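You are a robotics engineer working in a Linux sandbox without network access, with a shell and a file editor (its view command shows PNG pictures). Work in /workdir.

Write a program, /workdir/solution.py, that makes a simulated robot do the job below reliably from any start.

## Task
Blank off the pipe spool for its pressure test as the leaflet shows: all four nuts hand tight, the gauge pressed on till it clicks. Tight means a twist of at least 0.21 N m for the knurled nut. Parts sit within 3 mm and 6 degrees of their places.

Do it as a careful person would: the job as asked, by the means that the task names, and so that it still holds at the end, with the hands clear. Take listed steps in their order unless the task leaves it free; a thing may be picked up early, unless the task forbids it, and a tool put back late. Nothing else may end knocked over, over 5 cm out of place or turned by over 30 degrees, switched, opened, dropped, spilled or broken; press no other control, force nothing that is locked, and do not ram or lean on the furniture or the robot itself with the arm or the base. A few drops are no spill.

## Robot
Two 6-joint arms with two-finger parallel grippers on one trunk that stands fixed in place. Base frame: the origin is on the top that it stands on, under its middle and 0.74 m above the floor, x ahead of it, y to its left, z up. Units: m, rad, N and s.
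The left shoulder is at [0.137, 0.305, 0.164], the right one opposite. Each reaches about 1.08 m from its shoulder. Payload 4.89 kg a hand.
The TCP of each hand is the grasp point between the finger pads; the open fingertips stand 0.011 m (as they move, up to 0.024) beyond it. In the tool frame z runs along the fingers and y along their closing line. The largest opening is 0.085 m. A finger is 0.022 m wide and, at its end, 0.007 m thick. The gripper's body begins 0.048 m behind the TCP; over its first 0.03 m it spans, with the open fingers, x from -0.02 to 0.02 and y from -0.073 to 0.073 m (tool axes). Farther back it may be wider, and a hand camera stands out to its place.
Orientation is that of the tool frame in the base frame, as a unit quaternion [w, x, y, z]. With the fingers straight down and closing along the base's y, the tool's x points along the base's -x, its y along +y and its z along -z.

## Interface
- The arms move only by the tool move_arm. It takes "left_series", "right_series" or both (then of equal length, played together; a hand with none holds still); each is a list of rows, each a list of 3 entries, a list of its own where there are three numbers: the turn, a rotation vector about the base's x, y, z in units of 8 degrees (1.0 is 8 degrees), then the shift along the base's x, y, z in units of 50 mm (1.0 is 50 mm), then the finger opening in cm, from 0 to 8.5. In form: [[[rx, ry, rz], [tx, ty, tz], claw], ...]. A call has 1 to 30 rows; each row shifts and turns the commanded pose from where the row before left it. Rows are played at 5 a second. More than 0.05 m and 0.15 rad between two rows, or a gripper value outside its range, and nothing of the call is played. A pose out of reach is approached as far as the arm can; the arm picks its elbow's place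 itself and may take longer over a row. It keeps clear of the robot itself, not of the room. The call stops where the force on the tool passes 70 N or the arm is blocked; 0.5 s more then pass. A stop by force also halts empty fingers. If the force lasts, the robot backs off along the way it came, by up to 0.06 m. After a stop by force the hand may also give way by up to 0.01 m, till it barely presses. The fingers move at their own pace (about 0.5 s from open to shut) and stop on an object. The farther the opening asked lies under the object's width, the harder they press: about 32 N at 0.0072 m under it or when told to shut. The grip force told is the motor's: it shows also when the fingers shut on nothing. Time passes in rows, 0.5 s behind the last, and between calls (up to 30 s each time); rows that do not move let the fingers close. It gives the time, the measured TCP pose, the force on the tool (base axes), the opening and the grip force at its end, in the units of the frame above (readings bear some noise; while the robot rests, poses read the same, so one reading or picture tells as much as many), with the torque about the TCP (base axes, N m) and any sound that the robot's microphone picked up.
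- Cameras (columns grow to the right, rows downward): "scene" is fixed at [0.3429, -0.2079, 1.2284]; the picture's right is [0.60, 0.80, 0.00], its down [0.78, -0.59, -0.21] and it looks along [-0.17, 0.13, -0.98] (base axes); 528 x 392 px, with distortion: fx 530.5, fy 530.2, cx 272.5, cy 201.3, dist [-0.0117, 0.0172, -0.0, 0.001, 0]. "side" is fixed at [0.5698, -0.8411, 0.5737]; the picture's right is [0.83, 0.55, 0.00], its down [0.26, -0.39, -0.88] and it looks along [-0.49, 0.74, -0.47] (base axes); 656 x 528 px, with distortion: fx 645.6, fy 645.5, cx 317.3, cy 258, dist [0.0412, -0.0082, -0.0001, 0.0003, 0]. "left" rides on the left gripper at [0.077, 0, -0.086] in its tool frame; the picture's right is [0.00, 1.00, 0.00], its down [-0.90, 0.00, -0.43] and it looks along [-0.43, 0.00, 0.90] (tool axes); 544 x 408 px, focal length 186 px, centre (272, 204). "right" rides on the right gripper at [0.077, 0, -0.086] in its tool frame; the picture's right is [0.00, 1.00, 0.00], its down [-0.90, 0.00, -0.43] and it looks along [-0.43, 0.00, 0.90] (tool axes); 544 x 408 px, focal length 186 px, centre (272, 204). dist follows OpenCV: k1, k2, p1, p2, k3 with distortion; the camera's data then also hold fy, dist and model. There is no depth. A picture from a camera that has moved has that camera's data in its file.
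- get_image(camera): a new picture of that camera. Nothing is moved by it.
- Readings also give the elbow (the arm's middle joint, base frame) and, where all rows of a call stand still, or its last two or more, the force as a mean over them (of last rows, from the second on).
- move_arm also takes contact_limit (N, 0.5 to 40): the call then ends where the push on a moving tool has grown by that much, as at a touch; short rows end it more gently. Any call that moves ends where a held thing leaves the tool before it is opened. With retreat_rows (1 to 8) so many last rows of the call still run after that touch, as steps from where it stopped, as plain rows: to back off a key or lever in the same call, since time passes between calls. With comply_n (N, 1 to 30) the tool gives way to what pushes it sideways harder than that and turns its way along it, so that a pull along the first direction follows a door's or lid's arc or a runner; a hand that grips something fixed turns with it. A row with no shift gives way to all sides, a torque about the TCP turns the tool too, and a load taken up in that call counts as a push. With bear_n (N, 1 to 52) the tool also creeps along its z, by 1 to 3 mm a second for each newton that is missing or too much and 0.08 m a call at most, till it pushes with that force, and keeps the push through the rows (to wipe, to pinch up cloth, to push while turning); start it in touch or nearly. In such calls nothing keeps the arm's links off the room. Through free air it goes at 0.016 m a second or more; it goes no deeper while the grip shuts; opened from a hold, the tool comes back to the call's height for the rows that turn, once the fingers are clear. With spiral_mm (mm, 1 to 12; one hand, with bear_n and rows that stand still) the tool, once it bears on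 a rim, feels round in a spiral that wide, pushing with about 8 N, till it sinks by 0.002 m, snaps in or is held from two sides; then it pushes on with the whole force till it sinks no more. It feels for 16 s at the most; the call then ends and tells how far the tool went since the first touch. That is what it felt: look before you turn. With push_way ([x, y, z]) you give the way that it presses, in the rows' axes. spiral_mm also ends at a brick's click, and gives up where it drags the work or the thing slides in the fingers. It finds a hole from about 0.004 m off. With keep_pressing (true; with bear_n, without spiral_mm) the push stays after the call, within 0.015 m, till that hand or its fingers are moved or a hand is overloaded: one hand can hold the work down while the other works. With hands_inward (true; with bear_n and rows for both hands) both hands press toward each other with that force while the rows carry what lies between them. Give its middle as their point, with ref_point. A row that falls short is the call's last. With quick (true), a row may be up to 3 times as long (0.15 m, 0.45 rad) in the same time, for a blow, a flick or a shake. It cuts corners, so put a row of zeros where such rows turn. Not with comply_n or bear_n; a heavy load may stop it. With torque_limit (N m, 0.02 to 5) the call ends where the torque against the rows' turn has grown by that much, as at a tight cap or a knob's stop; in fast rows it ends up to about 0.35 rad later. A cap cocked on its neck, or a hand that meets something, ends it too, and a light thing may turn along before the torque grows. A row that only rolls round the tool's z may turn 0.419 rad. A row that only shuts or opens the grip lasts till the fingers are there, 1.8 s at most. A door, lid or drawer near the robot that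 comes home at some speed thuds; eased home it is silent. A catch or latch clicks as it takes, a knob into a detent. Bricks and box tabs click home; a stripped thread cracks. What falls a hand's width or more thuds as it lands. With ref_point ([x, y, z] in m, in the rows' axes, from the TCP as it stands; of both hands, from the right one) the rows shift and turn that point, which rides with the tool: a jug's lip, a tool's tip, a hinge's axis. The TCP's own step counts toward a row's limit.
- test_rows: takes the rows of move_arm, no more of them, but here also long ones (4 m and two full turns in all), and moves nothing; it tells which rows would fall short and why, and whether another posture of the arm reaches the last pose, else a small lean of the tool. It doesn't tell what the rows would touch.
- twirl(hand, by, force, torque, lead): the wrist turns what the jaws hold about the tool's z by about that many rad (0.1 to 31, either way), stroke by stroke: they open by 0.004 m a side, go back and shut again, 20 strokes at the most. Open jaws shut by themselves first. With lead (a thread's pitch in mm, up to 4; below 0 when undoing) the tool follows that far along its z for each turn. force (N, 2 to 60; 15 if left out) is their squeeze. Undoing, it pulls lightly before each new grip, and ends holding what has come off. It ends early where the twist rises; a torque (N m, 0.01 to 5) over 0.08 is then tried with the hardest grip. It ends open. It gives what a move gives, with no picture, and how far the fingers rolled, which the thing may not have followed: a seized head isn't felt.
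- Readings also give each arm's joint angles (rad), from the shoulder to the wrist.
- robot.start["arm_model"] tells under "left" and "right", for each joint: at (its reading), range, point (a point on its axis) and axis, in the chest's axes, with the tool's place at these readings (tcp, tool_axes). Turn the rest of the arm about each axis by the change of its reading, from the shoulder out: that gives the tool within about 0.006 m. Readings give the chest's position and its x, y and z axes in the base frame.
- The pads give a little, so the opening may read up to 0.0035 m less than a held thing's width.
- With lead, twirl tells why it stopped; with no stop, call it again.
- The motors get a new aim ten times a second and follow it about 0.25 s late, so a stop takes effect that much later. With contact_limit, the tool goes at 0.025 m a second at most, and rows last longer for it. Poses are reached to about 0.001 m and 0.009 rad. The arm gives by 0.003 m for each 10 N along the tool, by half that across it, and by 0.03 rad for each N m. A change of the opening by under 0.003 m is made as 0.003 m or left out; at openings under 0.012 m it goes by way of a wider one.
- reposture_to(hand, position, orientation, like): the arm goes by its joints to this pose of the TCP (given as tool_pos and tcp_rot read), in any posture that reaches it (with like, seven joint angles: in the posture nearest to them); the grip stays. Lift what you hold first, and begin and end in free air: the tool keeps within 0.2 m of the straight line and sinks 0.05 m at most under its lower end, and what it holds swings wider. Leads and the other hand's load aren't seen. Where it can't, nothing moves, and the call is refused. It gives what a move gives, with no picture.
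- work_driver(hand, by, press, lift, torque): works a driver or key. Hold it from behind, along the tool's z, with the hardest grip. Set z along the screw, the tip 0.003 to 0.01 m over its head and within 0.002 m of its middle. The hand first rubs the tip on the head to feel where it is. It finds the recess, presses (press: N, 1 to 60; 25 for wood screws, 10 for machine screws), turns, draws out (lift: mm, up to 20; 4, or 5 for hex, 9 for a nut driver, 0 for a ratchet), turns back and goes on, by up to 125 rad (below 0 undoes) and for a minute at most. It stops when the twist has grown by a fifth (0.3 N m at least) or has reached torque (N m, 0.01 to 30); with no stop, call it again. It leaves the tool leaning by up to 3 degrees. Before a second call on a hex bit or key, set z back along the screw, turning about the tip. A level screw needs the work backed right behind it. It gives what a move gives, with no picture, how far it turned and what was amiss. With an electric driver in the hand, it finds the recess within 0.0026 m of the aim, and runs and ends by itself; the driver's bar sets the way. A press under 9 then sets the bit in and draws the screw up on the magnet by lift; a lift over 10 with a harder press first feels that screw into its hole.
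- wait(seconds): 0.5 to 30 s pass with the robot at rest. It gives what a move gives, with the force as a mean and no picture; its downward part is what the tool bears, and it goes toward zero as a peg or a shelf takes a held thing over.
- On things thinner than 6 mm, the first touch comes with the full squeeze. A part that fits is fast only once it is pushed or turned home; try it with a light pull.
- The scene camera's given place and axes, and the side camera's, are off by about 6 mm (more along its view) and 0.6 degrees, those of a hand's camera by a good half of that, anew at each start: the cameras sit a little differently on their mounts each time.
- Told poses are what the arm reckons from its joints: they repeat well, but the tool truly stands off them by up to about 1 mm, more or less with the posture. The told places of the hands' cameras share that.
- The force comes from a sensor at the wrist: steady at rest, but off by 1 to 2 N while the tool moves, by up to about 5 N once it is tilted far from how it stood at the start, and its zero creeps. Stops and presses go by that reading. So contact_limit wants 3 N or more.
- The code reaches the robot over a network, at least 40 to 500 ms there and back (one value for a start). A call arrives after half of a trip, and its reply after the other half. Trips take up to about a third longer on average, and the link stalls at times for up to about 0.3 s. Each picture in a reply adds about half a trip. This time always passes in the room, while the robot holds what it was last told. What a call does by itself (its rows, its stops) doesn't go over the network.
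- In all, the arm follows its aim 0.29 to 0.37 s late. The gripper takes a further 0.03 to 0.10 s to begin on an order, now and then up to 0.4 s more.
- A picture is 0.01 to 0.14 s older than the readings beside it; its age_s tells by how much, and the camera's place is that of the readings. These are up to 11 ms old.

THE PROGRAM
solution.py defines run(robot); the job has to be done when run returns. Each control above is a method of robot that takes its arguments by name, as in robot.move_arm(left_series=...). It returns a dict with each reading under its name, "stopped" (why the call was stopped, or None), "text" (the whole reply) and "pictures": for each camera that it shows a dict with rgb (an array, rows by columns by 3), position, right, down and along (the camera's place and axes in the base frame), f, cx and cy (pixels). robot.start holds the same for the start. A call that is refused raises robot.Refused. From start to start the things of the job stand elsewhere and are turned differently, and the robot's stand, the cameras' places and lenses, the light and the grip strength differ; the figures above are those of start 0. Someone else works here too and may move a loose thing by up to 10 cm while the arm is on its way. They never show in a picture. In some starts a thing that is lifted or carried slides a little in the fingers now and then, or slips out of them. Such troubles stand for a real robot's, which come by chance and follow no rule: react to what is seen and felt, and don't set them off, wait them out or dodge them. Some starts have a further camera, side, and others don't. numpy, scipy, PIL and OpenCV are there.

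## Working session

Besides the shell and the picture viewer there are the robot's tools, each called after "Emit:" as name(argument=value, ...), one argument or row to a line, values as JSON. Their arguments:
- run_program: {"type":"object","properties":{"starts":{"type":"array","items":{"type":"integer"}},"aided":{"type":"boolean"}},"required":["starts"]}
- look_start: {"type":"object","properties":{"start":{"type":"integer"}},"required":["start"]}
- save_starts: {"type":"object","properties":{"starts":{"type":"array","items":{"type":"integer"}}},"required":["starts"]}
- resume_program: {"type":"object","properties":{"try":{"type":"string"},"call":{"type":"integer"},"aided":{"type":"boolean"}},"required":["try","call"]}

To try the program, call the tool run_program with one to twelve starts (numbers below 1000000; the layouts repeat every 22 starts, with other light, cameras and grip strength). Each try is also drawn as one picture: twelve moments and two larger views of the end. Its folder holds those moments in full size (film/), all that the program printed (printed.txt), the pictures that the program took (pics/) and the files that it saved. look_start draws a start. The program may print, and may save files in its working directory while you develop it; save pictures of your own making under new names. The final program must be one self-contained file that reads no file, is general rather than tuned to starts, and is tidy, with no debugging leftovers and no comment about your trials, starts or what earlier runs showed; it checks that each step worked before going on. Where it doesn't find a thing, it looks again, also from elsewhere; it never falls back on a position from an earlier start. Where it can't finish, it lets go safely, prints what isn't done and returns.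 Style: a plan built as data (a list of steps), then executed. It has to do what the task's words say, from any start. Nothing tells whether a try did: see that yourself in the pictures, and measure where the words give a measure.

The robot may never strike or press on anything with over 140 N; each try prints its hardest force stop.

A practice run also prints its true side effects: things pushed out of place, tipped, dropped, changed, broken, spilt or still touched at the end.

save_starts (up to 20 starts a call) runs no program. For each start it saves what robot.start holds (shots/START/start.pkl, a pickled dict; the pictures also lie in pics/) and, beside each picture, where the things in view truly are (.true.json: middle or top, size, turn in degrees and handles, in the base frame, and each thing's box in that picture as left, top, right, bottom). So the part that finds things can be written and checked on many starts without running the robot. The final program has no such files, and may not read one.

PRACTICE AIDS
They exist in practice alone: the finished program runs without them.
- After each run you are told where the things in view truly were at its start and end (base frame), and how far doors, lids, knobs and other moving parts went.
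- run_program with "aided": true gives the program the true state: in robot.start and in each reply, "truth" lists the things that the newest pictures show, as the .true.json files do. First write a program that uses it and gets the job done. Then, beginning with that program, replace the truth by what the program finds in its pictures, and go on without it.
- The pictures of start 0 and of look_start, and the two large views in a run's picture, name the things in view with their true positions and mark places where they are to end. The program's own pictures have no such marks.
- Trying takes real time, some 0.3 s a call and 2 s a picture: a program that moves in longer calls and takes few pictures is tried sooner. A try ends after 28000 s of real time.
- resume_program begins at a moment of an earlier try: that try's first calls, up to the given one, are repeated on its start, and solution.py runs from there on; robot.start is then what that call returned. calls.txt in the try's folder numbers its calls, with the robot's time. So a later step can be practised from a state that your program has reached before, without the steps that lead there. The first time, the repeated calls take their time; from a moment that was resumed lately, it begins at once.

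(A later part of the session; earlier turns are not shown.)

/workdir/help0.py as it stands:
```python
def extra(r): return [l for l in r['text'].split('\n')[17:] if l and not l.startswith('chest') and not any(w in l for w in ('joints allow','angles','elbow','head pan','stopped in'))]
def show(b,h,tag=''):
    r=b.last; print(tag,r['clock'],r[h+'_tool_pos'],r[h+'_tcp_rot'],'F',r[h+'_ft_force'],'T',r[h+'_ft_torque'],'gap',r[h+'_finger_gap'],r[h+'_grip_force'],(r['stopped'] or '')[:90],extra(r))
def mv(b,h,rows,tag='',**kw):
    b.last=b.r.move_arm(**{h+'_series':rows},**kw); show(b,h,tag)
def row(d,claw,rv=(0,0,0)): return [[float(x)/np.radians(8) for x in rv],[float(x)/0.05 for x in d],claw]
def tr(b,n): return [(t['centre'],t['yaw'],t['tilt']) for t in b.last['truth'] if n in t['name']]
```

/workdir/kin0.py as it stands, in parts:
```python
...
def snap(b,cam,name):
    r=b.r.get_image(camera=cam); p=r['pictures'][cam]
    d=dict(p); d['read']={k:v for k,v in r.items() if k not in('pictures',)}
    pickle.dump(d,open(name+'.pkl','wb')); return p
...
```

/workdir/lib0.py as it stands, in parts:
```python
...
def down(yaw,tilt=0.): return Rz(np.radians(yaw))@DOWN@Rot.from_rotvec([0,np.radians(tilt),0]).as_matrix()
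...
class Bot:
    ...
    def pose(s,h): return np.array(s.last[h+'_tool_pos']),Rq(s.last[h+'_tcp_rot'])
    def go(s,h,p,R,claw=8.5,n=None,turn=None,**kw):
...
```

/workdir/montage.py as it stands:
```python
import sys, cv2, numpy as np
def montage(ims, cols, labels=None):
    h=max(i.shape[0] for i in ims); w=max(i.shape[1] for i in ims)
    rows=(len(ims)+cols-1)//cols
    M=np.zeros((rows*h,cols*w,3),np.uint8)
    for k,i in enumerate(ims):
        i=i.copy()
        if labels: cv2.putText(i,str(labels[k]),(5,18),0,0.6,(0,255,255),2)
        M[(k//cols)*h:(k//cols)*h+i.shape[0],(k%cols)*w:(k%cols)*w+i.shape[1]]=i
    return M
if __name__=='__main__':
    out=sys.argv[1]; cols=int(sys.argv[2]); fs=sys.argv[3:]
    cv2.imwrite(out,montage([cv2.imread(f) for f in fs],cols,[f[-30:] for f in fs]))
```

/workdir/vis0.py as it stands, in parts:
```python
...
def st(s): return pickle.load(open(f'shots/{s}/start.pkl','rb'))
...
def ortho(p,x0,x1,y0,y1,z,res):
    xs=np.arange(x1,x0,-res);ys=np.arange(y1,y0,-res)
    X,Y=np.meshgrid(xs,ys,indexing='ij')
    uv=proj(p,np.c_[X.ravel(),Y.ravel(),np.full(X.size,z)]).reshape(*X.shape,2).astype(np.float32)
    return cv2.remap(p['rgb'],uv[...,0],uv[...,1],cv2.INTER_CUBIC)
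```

View /workdir/v/a.png

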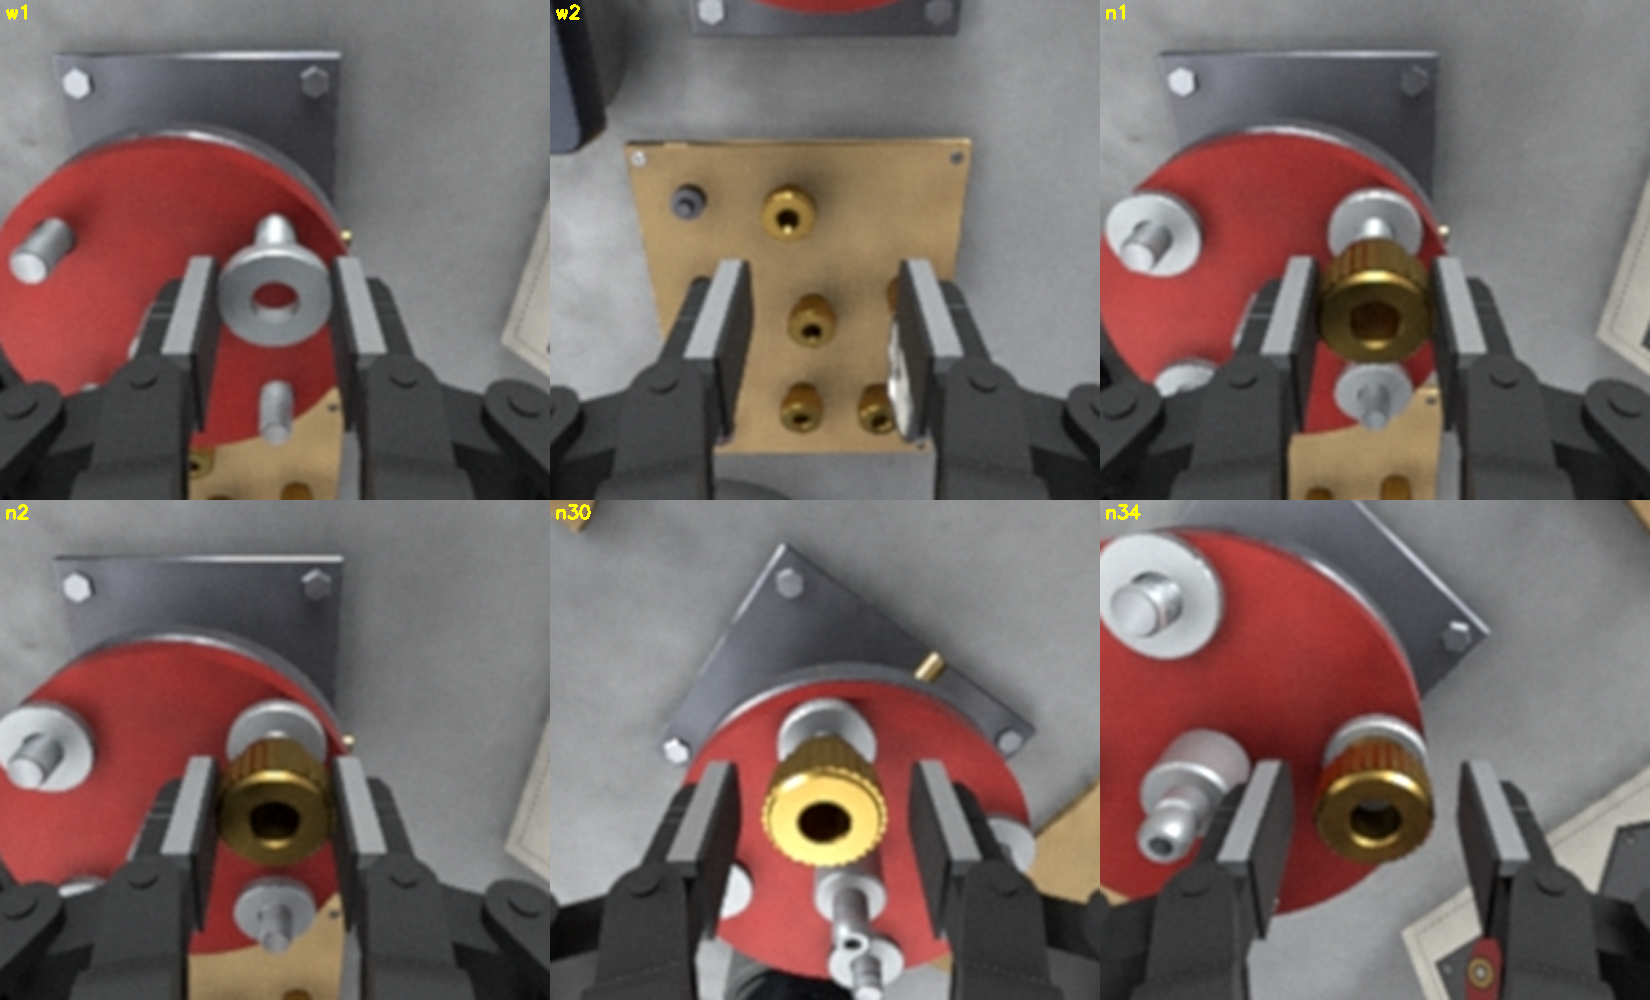

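```bash
cd /workdir; cat > e.py <<'E'
def run(robot):
    b=Bot(robot); t0=time.time()
    h='left'
    snap(b,h,'w');T=b.last['truth']
    def th(n): return [t for t in T if n in t['name']]
    sp=np.array([0.15,0.08]); st=[sp+0.035355*np.array(s) for s in ((1,1),(-1,-1),(1,-1),(-1,1))]
    y=-90
    i=1
    c=th('washer')[0]['centre']
    b.go(h,(c[0],c[1],0.16),down(y),4.2)
    b.go(h,(c[0],c[1],0.040),down(y),4.2)
    mv(b,h,[row((0,0,0),2.4)],'close')
    b.go(h,(c[0],c[1],0.16),down(y),2.4)
    b.go(h,(0.15,-0.05,0.17),down(y),2.4)
    b.go(h,(*st[i],0.146),down(y),2.4)
    b.go(h,(*st[i],0.115),down(y),2.4,n=10,contact_limit=4);show(b,h)
    mv(b,h,[row((0,0,0.001),3.8)],'open')
    b.go(h,(*st[i],0.17),down(y),3.8)
    c=th('nut')[0]['centre']
    b.go(h,(c[0],c[1],0.16),down(y),4.2)
    b.go(h,(c[0],c[1],0.040),down(y),4.2)
    mv(b,h,[row((0,0,0),2.4)],'close')
    b.go(h,(c[0],c[1],0.17),down(y),2.4)
    y=-20
    b.go(h,(*st[i],0.17),down(y),2.4)
    b.go(h,(*st[i],0.152),down(y),2.4)
    b.go(h,(*st[i],0.13),down(y),2.4,n=10,contact_limit=4);show(b,h);print(tr(b,'nut'))
    print('real',time.time()-t0,b.last['clock'])
    a=0.41;N=7;dz=0.0015*a/2/np.pi
    for k in range(16):
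        try:
            mv(b,h,[row((0,0,-dz),2.5,(0,0,-a))]*N,'turn',torque_limit=0.1)
        except robot.Refused as e:
            print('refused',e)
            mv(b,h,[row((0,0,0),2.5,(0,0,-a))]*N+[row((0,0,-dz*N),2.5)],'turn',torque_limit=0.1)
        stop=b.last['stopped']
        if k in (0,1,5) or stop: b.last=robot.get_image(camera=h);print(tr(b,'nut')[0])
        p,R=b.pose(h); yaw=np.arctan2(-R[1,0],-R[0,0]); back=(np.radians(y)-yaw+0.5)%(2*np.pi)-0.5; n=int(abs(back)/0.41)+1
        mv(b,h,[row((0,0,0),3.8)]+[row((0,0,0),3.8,(0,0,back/n))]*n+[row((0,0,0),3.8),row((0,0,0),2.5 if not stop else 0)],'back')
        if stop: break
    print('real',time.time()-t0,b.last['clock'])
    for k in range(14):
        mv(b,h,[row((0,0,0),0,(0,0,-0.06))]+[row((0,0,0),0)]*3,'tight')
        if k%3==0: b.last=robot.get_image(camera=h);print(tr(b,'nut')[0])
    mv(b,h,[row((0,0,0),4.0)],'open');b.last=robot.get_image(camera=h);print(tr(b,'nut')[0])
    p,R=b.pose(h);b.go(h,(p[0],p[1],0.2),R,4)
    c=th('gauge')[0]['centre'];y=0
    b.go(h,(c[0],c[1],0.2),down(y),8.5);snap(b,h,'ga0')
    b.go(h,(c[0],c[1],0.14),down(y),8.5);snap(b,h,'ga1')
    b.go(h,(c[0],c[1],0.085),down(y),8.5)
    mv(b,h,[row((0,0,0),0)],'close');snap(b,h,'ga2');print(tr(b,'gauge'))
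    b.go(h,(c[0],c[1],0.225),down(y),0);snap(b,h,'ga3');print(tr(b,'gauge'))
    b.go(h,(*sp,0.225),down(y),0);snap(b,h,'ga4');print(tr(b,'gauge'))
    b.go(h,(*sp,0.18),down(y),0,n=15,contact_limit=4);show(b,h);snap(b,h,'ga5');print(tr(b,'gauge'))
    for k in range(14):
        mv(b,h,[row((0,0,-0.001),0)]+[row((0,0,0),0)]*2,'push')
        if b.last[h+'_ft_force'][2]>35: break
    snap(b,h,'ga6');print(tr(b,'gauge'))
    mv(b,h,[row((0,0,0.002),0)]*10,'pull',contact_limit=8)
    print('real',time.time()-t0,b.last['clock'])
    snap(b,h,'ga7');print(tr(b,'gauge'))
E
cat lib0.py kin0.py help0.py e.py > solution.py
```

```text
(no output)
```

Emit:
resume_program(
  try="runs/007_start13",
  call=63,
  aided=true,
)

```text
start 13: the program crashed; ended at 172 s after 19 calls; force stops 0; side effects: spool nut0 is still touched; picture: runs/009_start13/film.png
truly, at the start (base frame, m): fibre gasket middle [0.22, 0.293, 0.018], turned -92.0 degrees; test cover middle [0.001, 0.221, 0.023], turned -108.0 degrees; thick washer middle [0.073, -0.087, 0.021], turned -90.0 degrees; thick washer middle [0.073, -0.149, 0.021], turned -90.0 degrees; thick washer middle [0.074, -0.212, 0.021], turned -87.0 degrees; thick washer middle [0.073, -0.273, 0.021], turned -90.0 degrees; knurled nut middle [0.13, -0.089, 0.02], turned -95.0 degrees; knurled nut middle [0.141, -0.164, 0.02], turned -95.0 degrees; knurled nut middle [0.186, -0.242, 0.02], turned -73.0 degrees; knurled nut middle [0.133, -0.24, 0.02], turned -88.0 degrees; pressure gauge middle [0.199, -0.15, 0.059], turned -90.0 degrees; leaflet middle [0.432, 0.193, 0.133], turned -93.0 degrees
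truly, at the end (base frame, m): test cover middle [0.15, 0.08, 0.107], turned -90.0 degrees; thick washer middle [0.114, 0.045, 0.099], turned -90.0 degrees; thick washer middle [0.073, -0.149, 0.021], turned -90.0 degrees; thick washer middle [0.074, -0.212, 0.021], turned -87.0 degrees; thick washer middle [0.073, -0.273, 0.021], turned -90.0 degrees; knurled nut middle [0.115, 0.045, 0.123], turned 170.0 degrees; knurled nut middle [0.141, -0.164, 0.02], turned -95.0 degrees; knurled nut middle [0.186, -0.242, 0.02], turned -73.0 degrees; knurled nut middle [0.133, -0.24, 0.02], turned -88.0 degrees; pressure gauge middle [0.199, -0.15, 0.059], turned -90.0 degrees; leaflet middle [0.432, 0.193, 0.133], turned -93.0 degrees
 T [0.01, 0.01, 0.03] gap 0.0382 0.0  []
go left [0.1146 0.0446 0.17  ] err [-0.0002  0.0003  0.0003] 0.004 None [1.065, -0.241, 0.0, 2.244, 2.005, 1.571, -0.51] [0.0, 0.1, 0.0] 155.6
go left [ 0.13  -0.089  0.16 ] err [-0.0002 -0.0009 -0.0009] 0.0085 None [1.175, 0.122, 0.0, 1.939, 2.059, 1.578, -0.391] [0.0, 0.5, 0.3] 157.5
go left [ 0.13  -0.089  0.04 ] err [0.     0.0006 0.0008] 0.0085 None [1.168, 0.305, 0.0, 2.084, 2.386, 1.567, -0.408] [-0.4, 0.0, 0.6] 159.2
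close 160.7 [0.1298, -0.0882, 0.0406] [-0.001, 0.709, 0.705, -0.001] F [-0.3, 0.0, 1.0] T [0.03, -0.04, 0.03] gap 0.0299 25.4  []
go left [ 0.13  -0.089  0.17 ] err [ 0.0004 -0.0006 -0.0007] 0.0053 None [1.168, 0.106, 0.0, 1.93, 2.042, 1.567, -0.4] [0.3, 0.1, -0.7] 162.4
go left [0.1146 0.0446 0.17  ] err [-0.0002  0.0002  0.0004] 0.0006 None [1.065, -0.241, 0.0, 2.244, 2.004, 1.571, 0.716] [-0.2, -0.8, -0.3] 165.2
go left [0.1146 0.0446 0.152 ] err [-0.0002  0.0001  0.0005] 0.0026 None [1.066, -0.215, 0.0, 2.276, 2.061, 1.571, 0.716] [0.1, 0.0, -0.4] 166.5
go left [0.1146 0.0446 0.13  ] err [0.0002 0.0002 0.0142] 0.0026 stopped in row 6 (left hand): the force on the tool changed by as much as was asked; the commanded pose now lies on the row's line, as far along as the tool got [1.065, -0.204, 0.0, 2.292, 2.087, 1.571, 0.716] [-0.5, 0.2, 0.9] 168.6
 168.6 [0.1148, 0.0448, 0.1442] [0.0, 0.175, 0.985, 0.0] F [-0.5, 0.2, 0.9] T [0.04, -0.07, 0.03] gap 0.0295 26.0 stopped in row 6 (left hand): the force on the tool changed by as much as was asked; the c []
[([0.115, 0.045, 0.123], -26.0, 0), ([0.141, -0.164, 0.02], -95.0, 0), ([0.186, -0.242, 0.02], -73.0, 0), ([0.133, -0.24, 0.02], -88.0, 0)]
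real 49.94782781600952 168.6
turn 171.5 [0.1153, 0.0447, 0.1436] [0.0, 0.999, -0.04, 0.002] F [3.2, 1.7, 0.3] T [0.04, -0.03, 0.07] gap 0.0295 25.2  []
([0.115, 0.045, 0.123], 170.0, 0)
Traceback (most recent call last):
  File "solution.py", line 118, in run
    p,R=b.pose(h); yaw=np.arctan2(-R[1,0],-R[0,0]); back=(np.radians(y)-yaw+0.5)%(2*np.pi)-0.5; n=int(abs(back)/0.41)+1
        ~~~~~~^^^
  File "solution.py", line 16, in pose
    def pose(s,h): return np.array(s.last[h+'_tool_pos']),Rq(s.last[h+'_tcp_rot'])
                                   ~~~~~~^^^^^^^^^^^^^^^
KeyError: 'left_tool_pos'
```

```bash
cd /workdir; grep -v '^go' runs/009_start13/printed.txt | cut -c1-240
```

```text
close 143.4 [0.0725, -0.0873, 0.0402] [0.001, 0.708, 0.706, -0.002] F [0.1, 0.3, 0.9] T [-0.02, 0.03, 0.03] gap 0.0299 25.6  []
 152.2 [0.115, 0.0451, 0.1196] [0.0, 0.705, 0.709, 0.0] F [0.1, -0.3, 1.7] T [0.05, 0.01, 0.01] gap 0.0299 24.4 stopped in row 10 (left hand): the force on the tool changed by as much as was asked; the  []
open 154.1 [0.1151, 0.045, 0.1208] [-0.004, 0.705, 0.709, 0.001] F [0.1, 0.1, 0.8] T [0.01, 0.01, 0.03] gap 0.0382 0.0  []
close 160.7 [0.1298, -0.0882, 0.0406] [-0.001, 0.709, 0.705, -0.001] F [-0.3, 0.0, 1.0] T [0.03, -0.04, 0.03] gap 0.0299 25.4  []
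 168.6 [0.1148, 0.0448, 0.1442] [0.0, 0.175, 0.985, 0.0] F [-0.5, 0.2, 0.9] T [0.04, -0.07, 0.03] gap 0.0295 26.0 stopped in row 6 (left hand): the force on the tool changed by as much as was asked; the c []
[([0.115, 0.045, 0.123], -26.0, 0), ([0.141, -0.164, 0.02], -95.0, 0), ([0.186, -0.242, 0.02], -73.0, 0), ([0.133, -0.24, 0.02], -88.0, 0)]
real 49.94782781600952 168.6
turn 171.5 [0.1153, 0.0447, 0.1436] [0.0, 0.999, -0.04, 0.002] F [3.2, 1.7, 0.3] T [0.04, -0.03, 0.07] gap 0.0295 25.2  []
([0.115, 0.045, 0.123], 170.0, 0)
Traceback (most recent call last):
  File "solution.py", line 118, in run
    p,R=b.pose(h); yaw=np.arctan2(-R[1,0],-R[0,0]); back=(np.radians(y)-yaw+0.5)%(2*np.pi)-0.5; n=int(abs(back)/0.41)+1
        ~~~~~~^^^
  File "solution.py", line 16, in pose
    def pose(s,h): return np.array(s.last[h+'_tool_pos']),Rq(s.last[h+'_tcp_rot'])
                                   ~~~~~~^^^^^^^^^^^^^^^
KeyError: 'left_tool_pos'
```

```bash
cd /workdir; sed -i "s/b.last=robot.get_image(camera=h)/b.last['truth']=robot.get_image(camera=h)['truth']/g" e.py; sed -i "s/    d=dict(p); d\['read'\]={k:v for k,v in r.items() if k not in('pictures',)}/    if 'truth' in r: b.last['truth']=r['truth']\n    d=dict(p); d['read']={k:v for k,v in b.last.items() if k not in('pictures',)}/" kin0.py; cat lib0.py kin0.py help0.py e.py > solution.py
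```

```text
(no output)
```

Emit:
resume_program(
  try="runs/007_start13",
  call=63,
  aided=true,
)

```text
start 13: the program ran to its end; ended at 342 s after 101 calls; force stops 0; side effects: spool gauge is still touched; picture: runs/010_start13/film.png
truly, at the start (base frame, m): fibre gasket middle [0.22, 0.293, 0.018], turned -92.0 degrees; test cover middle [0.001, 0.221, 0.023], turned -108.0 degrees; thick washer middle [0.073, -0.087, 0.021], turned -90.0 degrees; thick washer middle [0.073, -0.149, 0.021], turned -90.0 degrees; thick washer middle [0.074, -0.212, 0.021], turned -87.0 degrees; thick washer middle [0.073, -0.273, 0.021], turned -90.0 degrees; knurled nut middle [0.13, -0.089, 0.02], turned -95.0 degrees; knurled nut middle [0.141, -0.164, 0.02], turned -95.0 degrees; knurled nut middle [0.186, -0.242, 0.02], turned -73.0 degrees; knurled nut middle [0.133, -0.24, 0.02], turned -88.0 degrees; pressure gauge middle [0.199, -0.15, 0.059], turned -90.0 degrees; leaflet middle [0.432, 0.193, 0.133], turned -93.0 degrees
truly, at the end (base frame, m): test cover middle [0.151, 0.079, 0.107], turned -90.0 degrees; thick washer middle [0.114, 0.044, 0.098], turned -91.0 degrees; thick washer middle [0.073, -0.149, 0.021], turned -90.0 degrees; thick washer middle [0.074, -0.212, 0.021], turned -87.0 degrees; thick washer middle [0.073, -0.273, 0.021], turned -90.0 degrees; knurled nut middle [0.115, 0.045, 0.113], turned -61.0 degrees; knurled nut middle [0.141, -0.164, 0.02], turned -95.0 degrees; knurled nut middle [0.186, -0.242, 0.02], turned -73.0 degrees; knurled nut middle [0.133, -0.24, 0.02], turned -88.0 degrees; pressure gauge middle [0.151, 0.079, 0.166], turned -90.0 degrees; leaflet middle [0.432, 0.193, 0.133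], turned -93.0 degrees
d; the commanded pose now lies on the row's line, as far along as the tool got [0.918, -0.351, 0.0, 2.257, 1.909, 1.566, 0.92] [-0.3, -0.1, -1.2] 314.1
 314.1 [0.15, 0.0795, 0.1928] [-0.001, -0.001, 1.0, -0.003] F [-0.3, -0.1, -1.2] T [0.05, -0.08, 0.04] gap 0.0626 42.5 stopped in row 13 (left hand): the force on the tool changed by as much as was asked; the  []
[([0.151, 0.079, 0.167], -90.0, 0)]
push 316.4 [0.15, 0.0794, 0.1927] [-0.001, -0.001, 1.0, -0.003] F [-0.1, -0.3, -0.4] T [0.04, -0.07, 0.03] gap 0.0626 43.1  []
push 318.2 [0.15, 0.0794, 0.1925] [0.0, -0.001, 1.0, -0.003] F [-0.4, -0.3, 3.3] T [0.1, -0.11, 0.04] gap 0.0626 43.2  []
push 319.8 [0.15, 0.0793, 0.1924] [0.0, -0.001, 1.0, -0.002] F [-0.7, -0.1, 5.9] T [0.13, -0.11, 0.04] gap 0.0626 42.9  []
push 321.5 [0.1501, 0.0793, 0.1923] [-0.001, -0.001, 1.0, -0.002] F [-1.1, 0.1, 8.4] T [0.13, -0.07, 0.04] gap 0.0626 43.1  []
push 323.1 [0.1501, 0.0796, 0.1922] [0.0, -0.001, 1.0, -0.003] F [-0.5, -0.4, 11.0] T [0.07, -0.05, 0.04] gap 0.0626 42.5  []
push 324.8 [0.1503, 0.0793, 0.1922] [-0.001, -0.001, 1.0, -0.002] F [-1.7, 1.4, 14.2] T [0.19, 0.01, 0.04] gap 0.0626 42.6  []
push 326.6 [0.1501, 0.0794, 0.1921] [-0.001, -0.001, 1.0, -0.003] F [-1.3, 0.3, 16.3] T [0.13, 0.01, 0.03] gap 0.0626 42.5  []
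push 328.2 [0.1502, 0.0791, 0.192] [-0.002, -0.001, 1.0, -0.001] F [-2.7, 2.6, 19.8] T [0.23, 0.09, 0.04] gap 0.0626 42.7  []
push 329.9 [0.1498, 0.0791, 0.1911] [-0.002, -0.001, 1.0, -0.001] F [-2.2, -0.1, 19.9] T [0.32, 0.2, 0.04] gap 0.0626 43.0  ['heard: snap']
push 331.6 [0.1499, 0.0791, 0.1911] [-0.003, -0.001, 1.0, -0.001] F [-2.2, -0.1, 18.7] T [0.22, 0.09, 0.05] gap 0.0626 42.7  []
push 333.3 [0.1499, 0.0791, 0.1911] [-0.002, -0.001, 1.0, -0.002] F [-1.9, 1.6, 25.1] T [0.28, 0.19, 0.0] gap 0.0626 43.3  []
push 334.9 [0.1499, 0.0791, 0.191] [-0.003, -0.001, 1.0, -0.003] F [-1.9, 1.7, 26.4] T [0.14, 0.19, 0.05] gap 0.0626 43.9  []
push 336.7 [0.1499, 0.0791, 0.1909] [-0.002, -0.001, 1.0, -0.004] F [-2.1, 2.2, 27.7] T [0.14, 0.25, 0.04] gap 0.0626 43.0  []
push 338.4 [0.1499, 0.079, 0.1908] [-0.003, -0.001, 1.0, -0.005] F [-2.8, 3.2, 29.8] T [0.01, 0.19, 0.05] gap 0.0626 43.1  []
[([0.151, 0.079, 0.166], -90.0, 0)]
pull 341.6 [0.1497, 0.0789, 0.191] [-0.001, -0.002, 1.0, -0.004] F [-0.6, -0.1, -1.4] T [-0.18, -0.14, 0.06] gap 0.0626 42.9 stopped in row 9 (left hand): the force on the tool changed by as much as was asked; the c []
real 379.40127182006836 341.6
[([0.151, 0.079, 0.166], -90.0, 0)]
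```

```bash
cd /workdir; grep -v '^go' runs/010_start13/printed.txt | sed -e 's/\] \[[^]]*\] F/] F/' | cut -c1-200 | tail -n +7
```

```text
real 43.10620093345642 167.6
turn 171.3 [0.1147, 0.0449, 0.1436] F [-0.4, 0.7, 0.8] T [-0.01, -0.05, 0.06] gap 0.0295 25.4  []
([0.115, 0.045, 0.123], 169.0, 0)
back 175.9 [0.1146, 0.045, 0.1436] F [0.0, -0.1, 0.6] T [0.04, -0.02, 0.03] gap 0.0295 20.8  []
turn 178.8 [0.1143, 0.0448, 0.1427] F [1.1, 2.0, 0.5] T [0.07, -0.02, 0.05] gap 0.0292 19.7  []
([0.115, 0.045, 0.122], 8.0, 0)
back 183.5 [0.1144, 0.0449, 0.1427] F [0.0, 0.1, 0.1] T [0.03, -0.06, 0.02] gap 0.0299 20.7  []
turn 186.0 [0.1152, 0.0447, 0.1421] F [3.7, 1.6, 0.4] T [-0.02, -0.01, 0.04] gap 0.0299 21.1  []
back 189.8 [0.1147, 0.0447, 0.1427] F [0.3, 0.3, 0.4] T [0.06, 0.02, 0.02] gap 0.0292 16.2  []
turn 192.4 [0.1153, 0.0449, 0.1421] F [3.2, 2.0, 0.4] T [0.02, -0.06, 0.06] gap 0.0292 16.8  []
back 196.6 [0.115, 0.0448, 0.142] F [0.0, 0.3, 0.4] T [0.0, -0.04, 0.02] gap 0.0299 21.3  []
turn 199.1 [0.1149, 0.0449, 0.1409] F [0.0, -0.1, 0.3] T [0.02, 0.0, 0.04] gap 0.0299 21.0  []
back 203.0 [0.1147, 0.0448, 0.1408] F [0.2, 0.4, 0.7] T [0.01, 0.01, 0.02] gap 0.0288 16.7  []
turn 206.2 [0.1152, 0.0449, 0.14] F [3.6, 1.7, 0.6] T [0.02, 0.0, 0.05] gap 0.0288 16.7  []
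([0.115, 0.045, 0.119], 70.0, 0)
back 210.9 [0.1149, 0.0449, 0.1398] F [0.0, 0.0, 0.6] T [0.14, -0.02, 0.03] gap 0.0299 20.9  []
turn 213.4 [0.115, 0.0447, 0.1392] F [0.5, 0.1, 0.6] T [0.01, 0.06, 0.05] gap 0.0299 21.0  []
back 217.3 [0.1148, 0.0447, 0.1397] F [0.0, 0.3, 0.3] T [-0.01, -0.03, 0.04] gap 0.0288 17.1  []
turn 219.8 [0.115, 0.0447, 0.1389] F [0.1, -0.2, 0.3] T [0.05, -0.05, 0.05] gap 0.0288 16.6  []
back 223.6 [0.1147, 0.0447, 0.1388] F [0.3, 0.4, 0.7] T [0.02, 0.0, 0.03] gap 0.0299 21.1  []
turn 226.1 [0.1149, 0.0446, 0.1377] F [3.1, 1.9, 0.3] T [0.04, -0.06, 0.04] gap 0.0299 20.7  []
back 230.2 [0.1146, 0.0446, 0.1375] F [0.1, -0.2, 0.2] T [0.06, 0.0, 0.03] gap 0.0288 16.4  []
turn 232.7 [0.1151, 0.0448, 0.1369] F [0.9, -0.1, 0.1] T [-0.03, -0.02, 0.07] gap 0.0288 16.8  []
back 236.6 [0.1146, 0.0449, 0.137] F [0.1, 1.1, 1.4] T [-0.06, -0.03, 0.06] gap 0.0299 21.1  []
turn 239.1 [0.1151, 0.0446, 0.1363] F [3.1, 1.9, 0.7] T [0.04, -0.05, 0.05] gap 0.0299 21.5  []
back 243.1 [0.1149, 0.0445, 0.1372] F [0.1, 0.1, 0.3] T [-0.01, -0.03, 0.03] gap 0.0288 17.0  []
turn 246.1 [0.115, 0.0448, 0.1363] F [0.2, 0.0, 0.6] T [0.02, 0.0, 0.05] gap 0.0288 16.6  []
back 250.1 [0.115, 0.0446, 0.1363] F [-0.4, -0.2, 0.5] T [0.04, -0.05, 0.01] gap 0.0299 20.8  []
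turn 253.0 [0.1147, 0.0446, 0.1355] F [0.1, 0.1, 0.4] T [0.02, -0.01, 0.06] gap 0.0299 21.0  []
back 256.9 [0.1147, 0.0446, 0.1356] F [-0.3, -0.1, 0.6] T [0.02, 0.03, 0.02] gap 0.0292 16.7  []
turn 258.5 [0.1147, 0.0445, 0.1354] F [0.3, 0.1, 0.6] T [0.03, -0.03, -0.34] gap 0.0292 22.7 stopped in row 4 (left hand): the torque grew by the amount asked; the commanded pose is n []
([0.115, 0.045, 0.113], -48.0, 0)
back 262.1 [0.1147, 0.0445, 0.1353] F [-0.2, 0.7, 0.8] T [-0.12, 0.09, 0.16] gap 0.0299 42.8  []
real 189.4279384613037 262.1
tight 263.9 [0.1148, 0.0445, 0.1353] F [-0.4, -0.3, 0.6] T [0.02, -0.13, 0.18] gap 0.0299 43.0  []
([0.115, 0.045, 0.113], -49.0, 0)
tight 266.4 [0.1148, 0.0445, 0.1353] F [-0.1, 1.0, 1.7] T [-0.1, 0.08, 0.21] gap 0.0295 42.7  []
tight 268.2 [0.1148, 0.0444, 0.1353] F [-0.3, 0.7, 1.6] T [-0.08, 0.06, 0.2] gap 0.0295 42.4  []
tight 270.1 [0.1148, 0.0444, 0.1353] F [0.0, -0.8, 0.2] T [0.02, 0.01, 0.13] gap 0.0292 42.6  []
([0.115, 0.045, 0.113], -50.0, 0)
tight 272.6 [0.1149, 0.0444, 0.1353] F [-0.3, -1.2, 0.6] T [0.03, -0.24, 0.14] gap 0.0288 43.1  []
tight 274.5 [0.115, 0.0443, 0.1353] F [-0.5, 0.2, 1.7] T [-0.07, 0.15, 0.39] gap 0.0292 42.9  []
tight 276.4 [0.115, 0.0442, 0.1352] F [-0.5, -1.2, 0.0] T [-0.01, -0.02, 0.35] gap 0.0292 43.2  []
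([0.115, 0.045, 0.113], -55.0, 0)
tight 279.0 [0.1148, 0.0444, 0.1352] F [1.6, -3.0, 0.5] T [-0.15, 0.23, 0.42] gap 0.0292 43.4  []
tight 280.9 [0.1148, 0.0443, 0.1352] F [-0.4, 0.0, 1.9] T [0.11, -0.23, 0.38] gap 0.0295 43.1  []
tight 282.9 [0.1149, 0.0442, 0.1351] F [0.3, 0.3, 0.7] T [-0.04, 0.01, 0.5] gap 0.0295 42.8  []
([0.115, 0.045, 0.113], -60.0, 0)
tight 285.4 [0.1149, 0.0441, 0.1351] F [-0.4, -1.0, 0.5] T [0.06, -0.27, 0.32] gap 0.0299 42.3  []
tight 287.3 [0.1148, 0.0442, 0.1351] F [0.9, -3.5, 0.4] T [-0.03, -0.29, 0.2] gap 0.0299 42.9  []
tight 289.1 [0.1147, 0.0443, 0.135] F [0.0, 0.0, 1.5] T [-0.02, 0.13, 0.35] gap 0.0299 43.1  []
([0.115, 0.045, 0.113], -61.0, 0)
tight 291.7 [0.1147, 0.0443, 0.135] F [-0.7, -0.4, 0.5] T [0.13, -0.14, 0.22] gap 0.0295 42.5  []
open 293.1 [0.1147, 0.0443, 0.135] F [0.1, 0.2, 0.5] T [0.02, 0.01, 0.04] gap 0.04 0.0  []
([0.115, 0.045, 0.113], -61.0, 0)
close 304.3 [0.1985, -0.1505, 0.0849] F [-0.5, 0.1, 0.7] T [-0.01, -0.08, 0.01] gap 0.0626 42.8  []
[([0.199, -0.151, 0.059], -90.0, 0)]
[([0.2, -0.15, 0.199], -90.0, 1)]
[([0.15, 0.079, 0.2], -90.0, 0)]
 314.1 [0.15, 0.0795, 0.1928] F [-0.3, -0.1, -1.2] T [0.05, -0.08, 0.04] gap 0.0626 42.5 stopped in row 13 (left hand): the force on the tool changed by as much as was asked; the  []
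[([0.151, 0.079, 0.167], -90.0, 0)]
push 316.4 [0.15, 0.0794, 0.1927] F [-0.1, -0.3, -0.4] T [0.04, -0.07, 0.03] gap 0.0626 43.1  []
push 318.2 [0.15, 0.0794, 0.1925] F [-0.4, -0.3, 3.3] T [0.1, -0.11, 0.04] gap 0.0626 43.2  []
push 319.8 [0.15, 0.0793, 0.1924] F [-0.7, -0.1, 5.9] T [0.13, -0.11, 0.04] gap 0.0626 42.9  []
push 321.5 [0.1501, 0.0793, 0.1923] F [-1.1, 0.1, 8.4] T [0.13, -0.07, 0.04] gap 0.0626 43.1  []
push 323.1 [0.1501, 0.0796, 0.1922] F [-0.5, -0.4, 11.0] T [0.07, -0.05, 0.04] gap 0.0626 42.5  []
push 324.8 [0.1503, 0.0793, 0.1922] F [-1.7, 1.4, 14.2] T [0.19, 0.01, 0.04] gap 0.0626 42.6  []
push 326.6 [0.1501, 0.0794, 0.1921] F [-1.3, 0.3, 16.3] T [0.13, 0.01, 0.03] gap 0.0626 42.5  []
push 328.2 [0.1502, 0.0791, 0.192] F [-2.7, 2.6, 19.8] T [0.23, 0.09, 0.04] gap 0.0626 42.7  []
push 329.9 [0.1498, 0.0791, 0.1911] F [-2.2, -0.1, 19.9] T [0.32, 0.2, 0.04] gap 0.0626 43.0  ['heard: snap']
push 331.6 [0.1499, 0.0791, 0.1911] F [-2.2, -0.1, 18.7] T [0.22, 0.09, 0.05] gap 0.0626 42.7  []
push 333.3 [0.1499, 0.0791, 0.1911] F [-1.9, 1.6, 25.1] T [0.28, 0.19, 0.0] gap 0.0626 43.3  []
push 334.9 [0.1499, 0.0791, 0.191] F [-1.9, 1.7, 26.4] T [0.14, 0.19, 0.05] gap 0.0626 43.9  []
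push 336.7 [0.1499, 0.0791, 0.1909] F [-2.1, 2.2, 27.7] T [0.14, 0.25, 0.04] gap 0.0626 43.0  []
push 338.4 [0.1499, 0.079, 0.1908] F [-2.8, 3.2, 29.8] T [0.01, 0.19, 0.05] gap 0.0626 43.1  []
[([0.151, 0.079, 0.166], -90.0, 0)]
pull 341.6 [0.1497, 0.0789, 0.191] F [-0.6, -0.1, -1.4] T [-0.18, -0.14, 0.06] gap 0.0626 42.9 stopped in row 9 (left hand): the force on the tool changed by as much as was asked; the c []
real 379.40127182006836 341.6
[([0.151, 0.079, 0.166], -90.0, 0)]
```

```bash
cd /workdir; grep -h "torque grew" runs/010_start13/printed.txt | head -1 | cut -c1-400; python3 - <<'E'
from vis0 import *
from montage import montage
ims=[];l=[]
for s in (0,2,3,4,6,7,14,16,19):
    p=st(s)['pictures']['scene']
    o=ortho(p,-0.45,0.35,-0.55,0.3,0.0,0.002)[:,:,::-1].copy()
    P=lambda x,y:(int((0.3-y)/0.002),int((0.35-x)/0.002))
    cv2.circle(o,P(0.06,-0.42),105,(0,255,0),1)
    for x in (0,-0.1,-0.2): cv2.line(o,P(x,0.3),P(x,-0.55),(0,255,255),1)
    ims.append(o);l.append(s)
cv2.imwrite('v/a.png',montage(ims,3,l))
E
```

```text
turn 258.5 [0.1147, 0.0445, 0.1354] [0.0, 0.516, 0.856, 0.001] F [0.3, 0.1, 0.6] T [0.03, -0.03, -0.34] gap 0.0292 22.7 stopped in row 4 (left hand): the torque grew by the amount asked; the commanded pose is n []
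```

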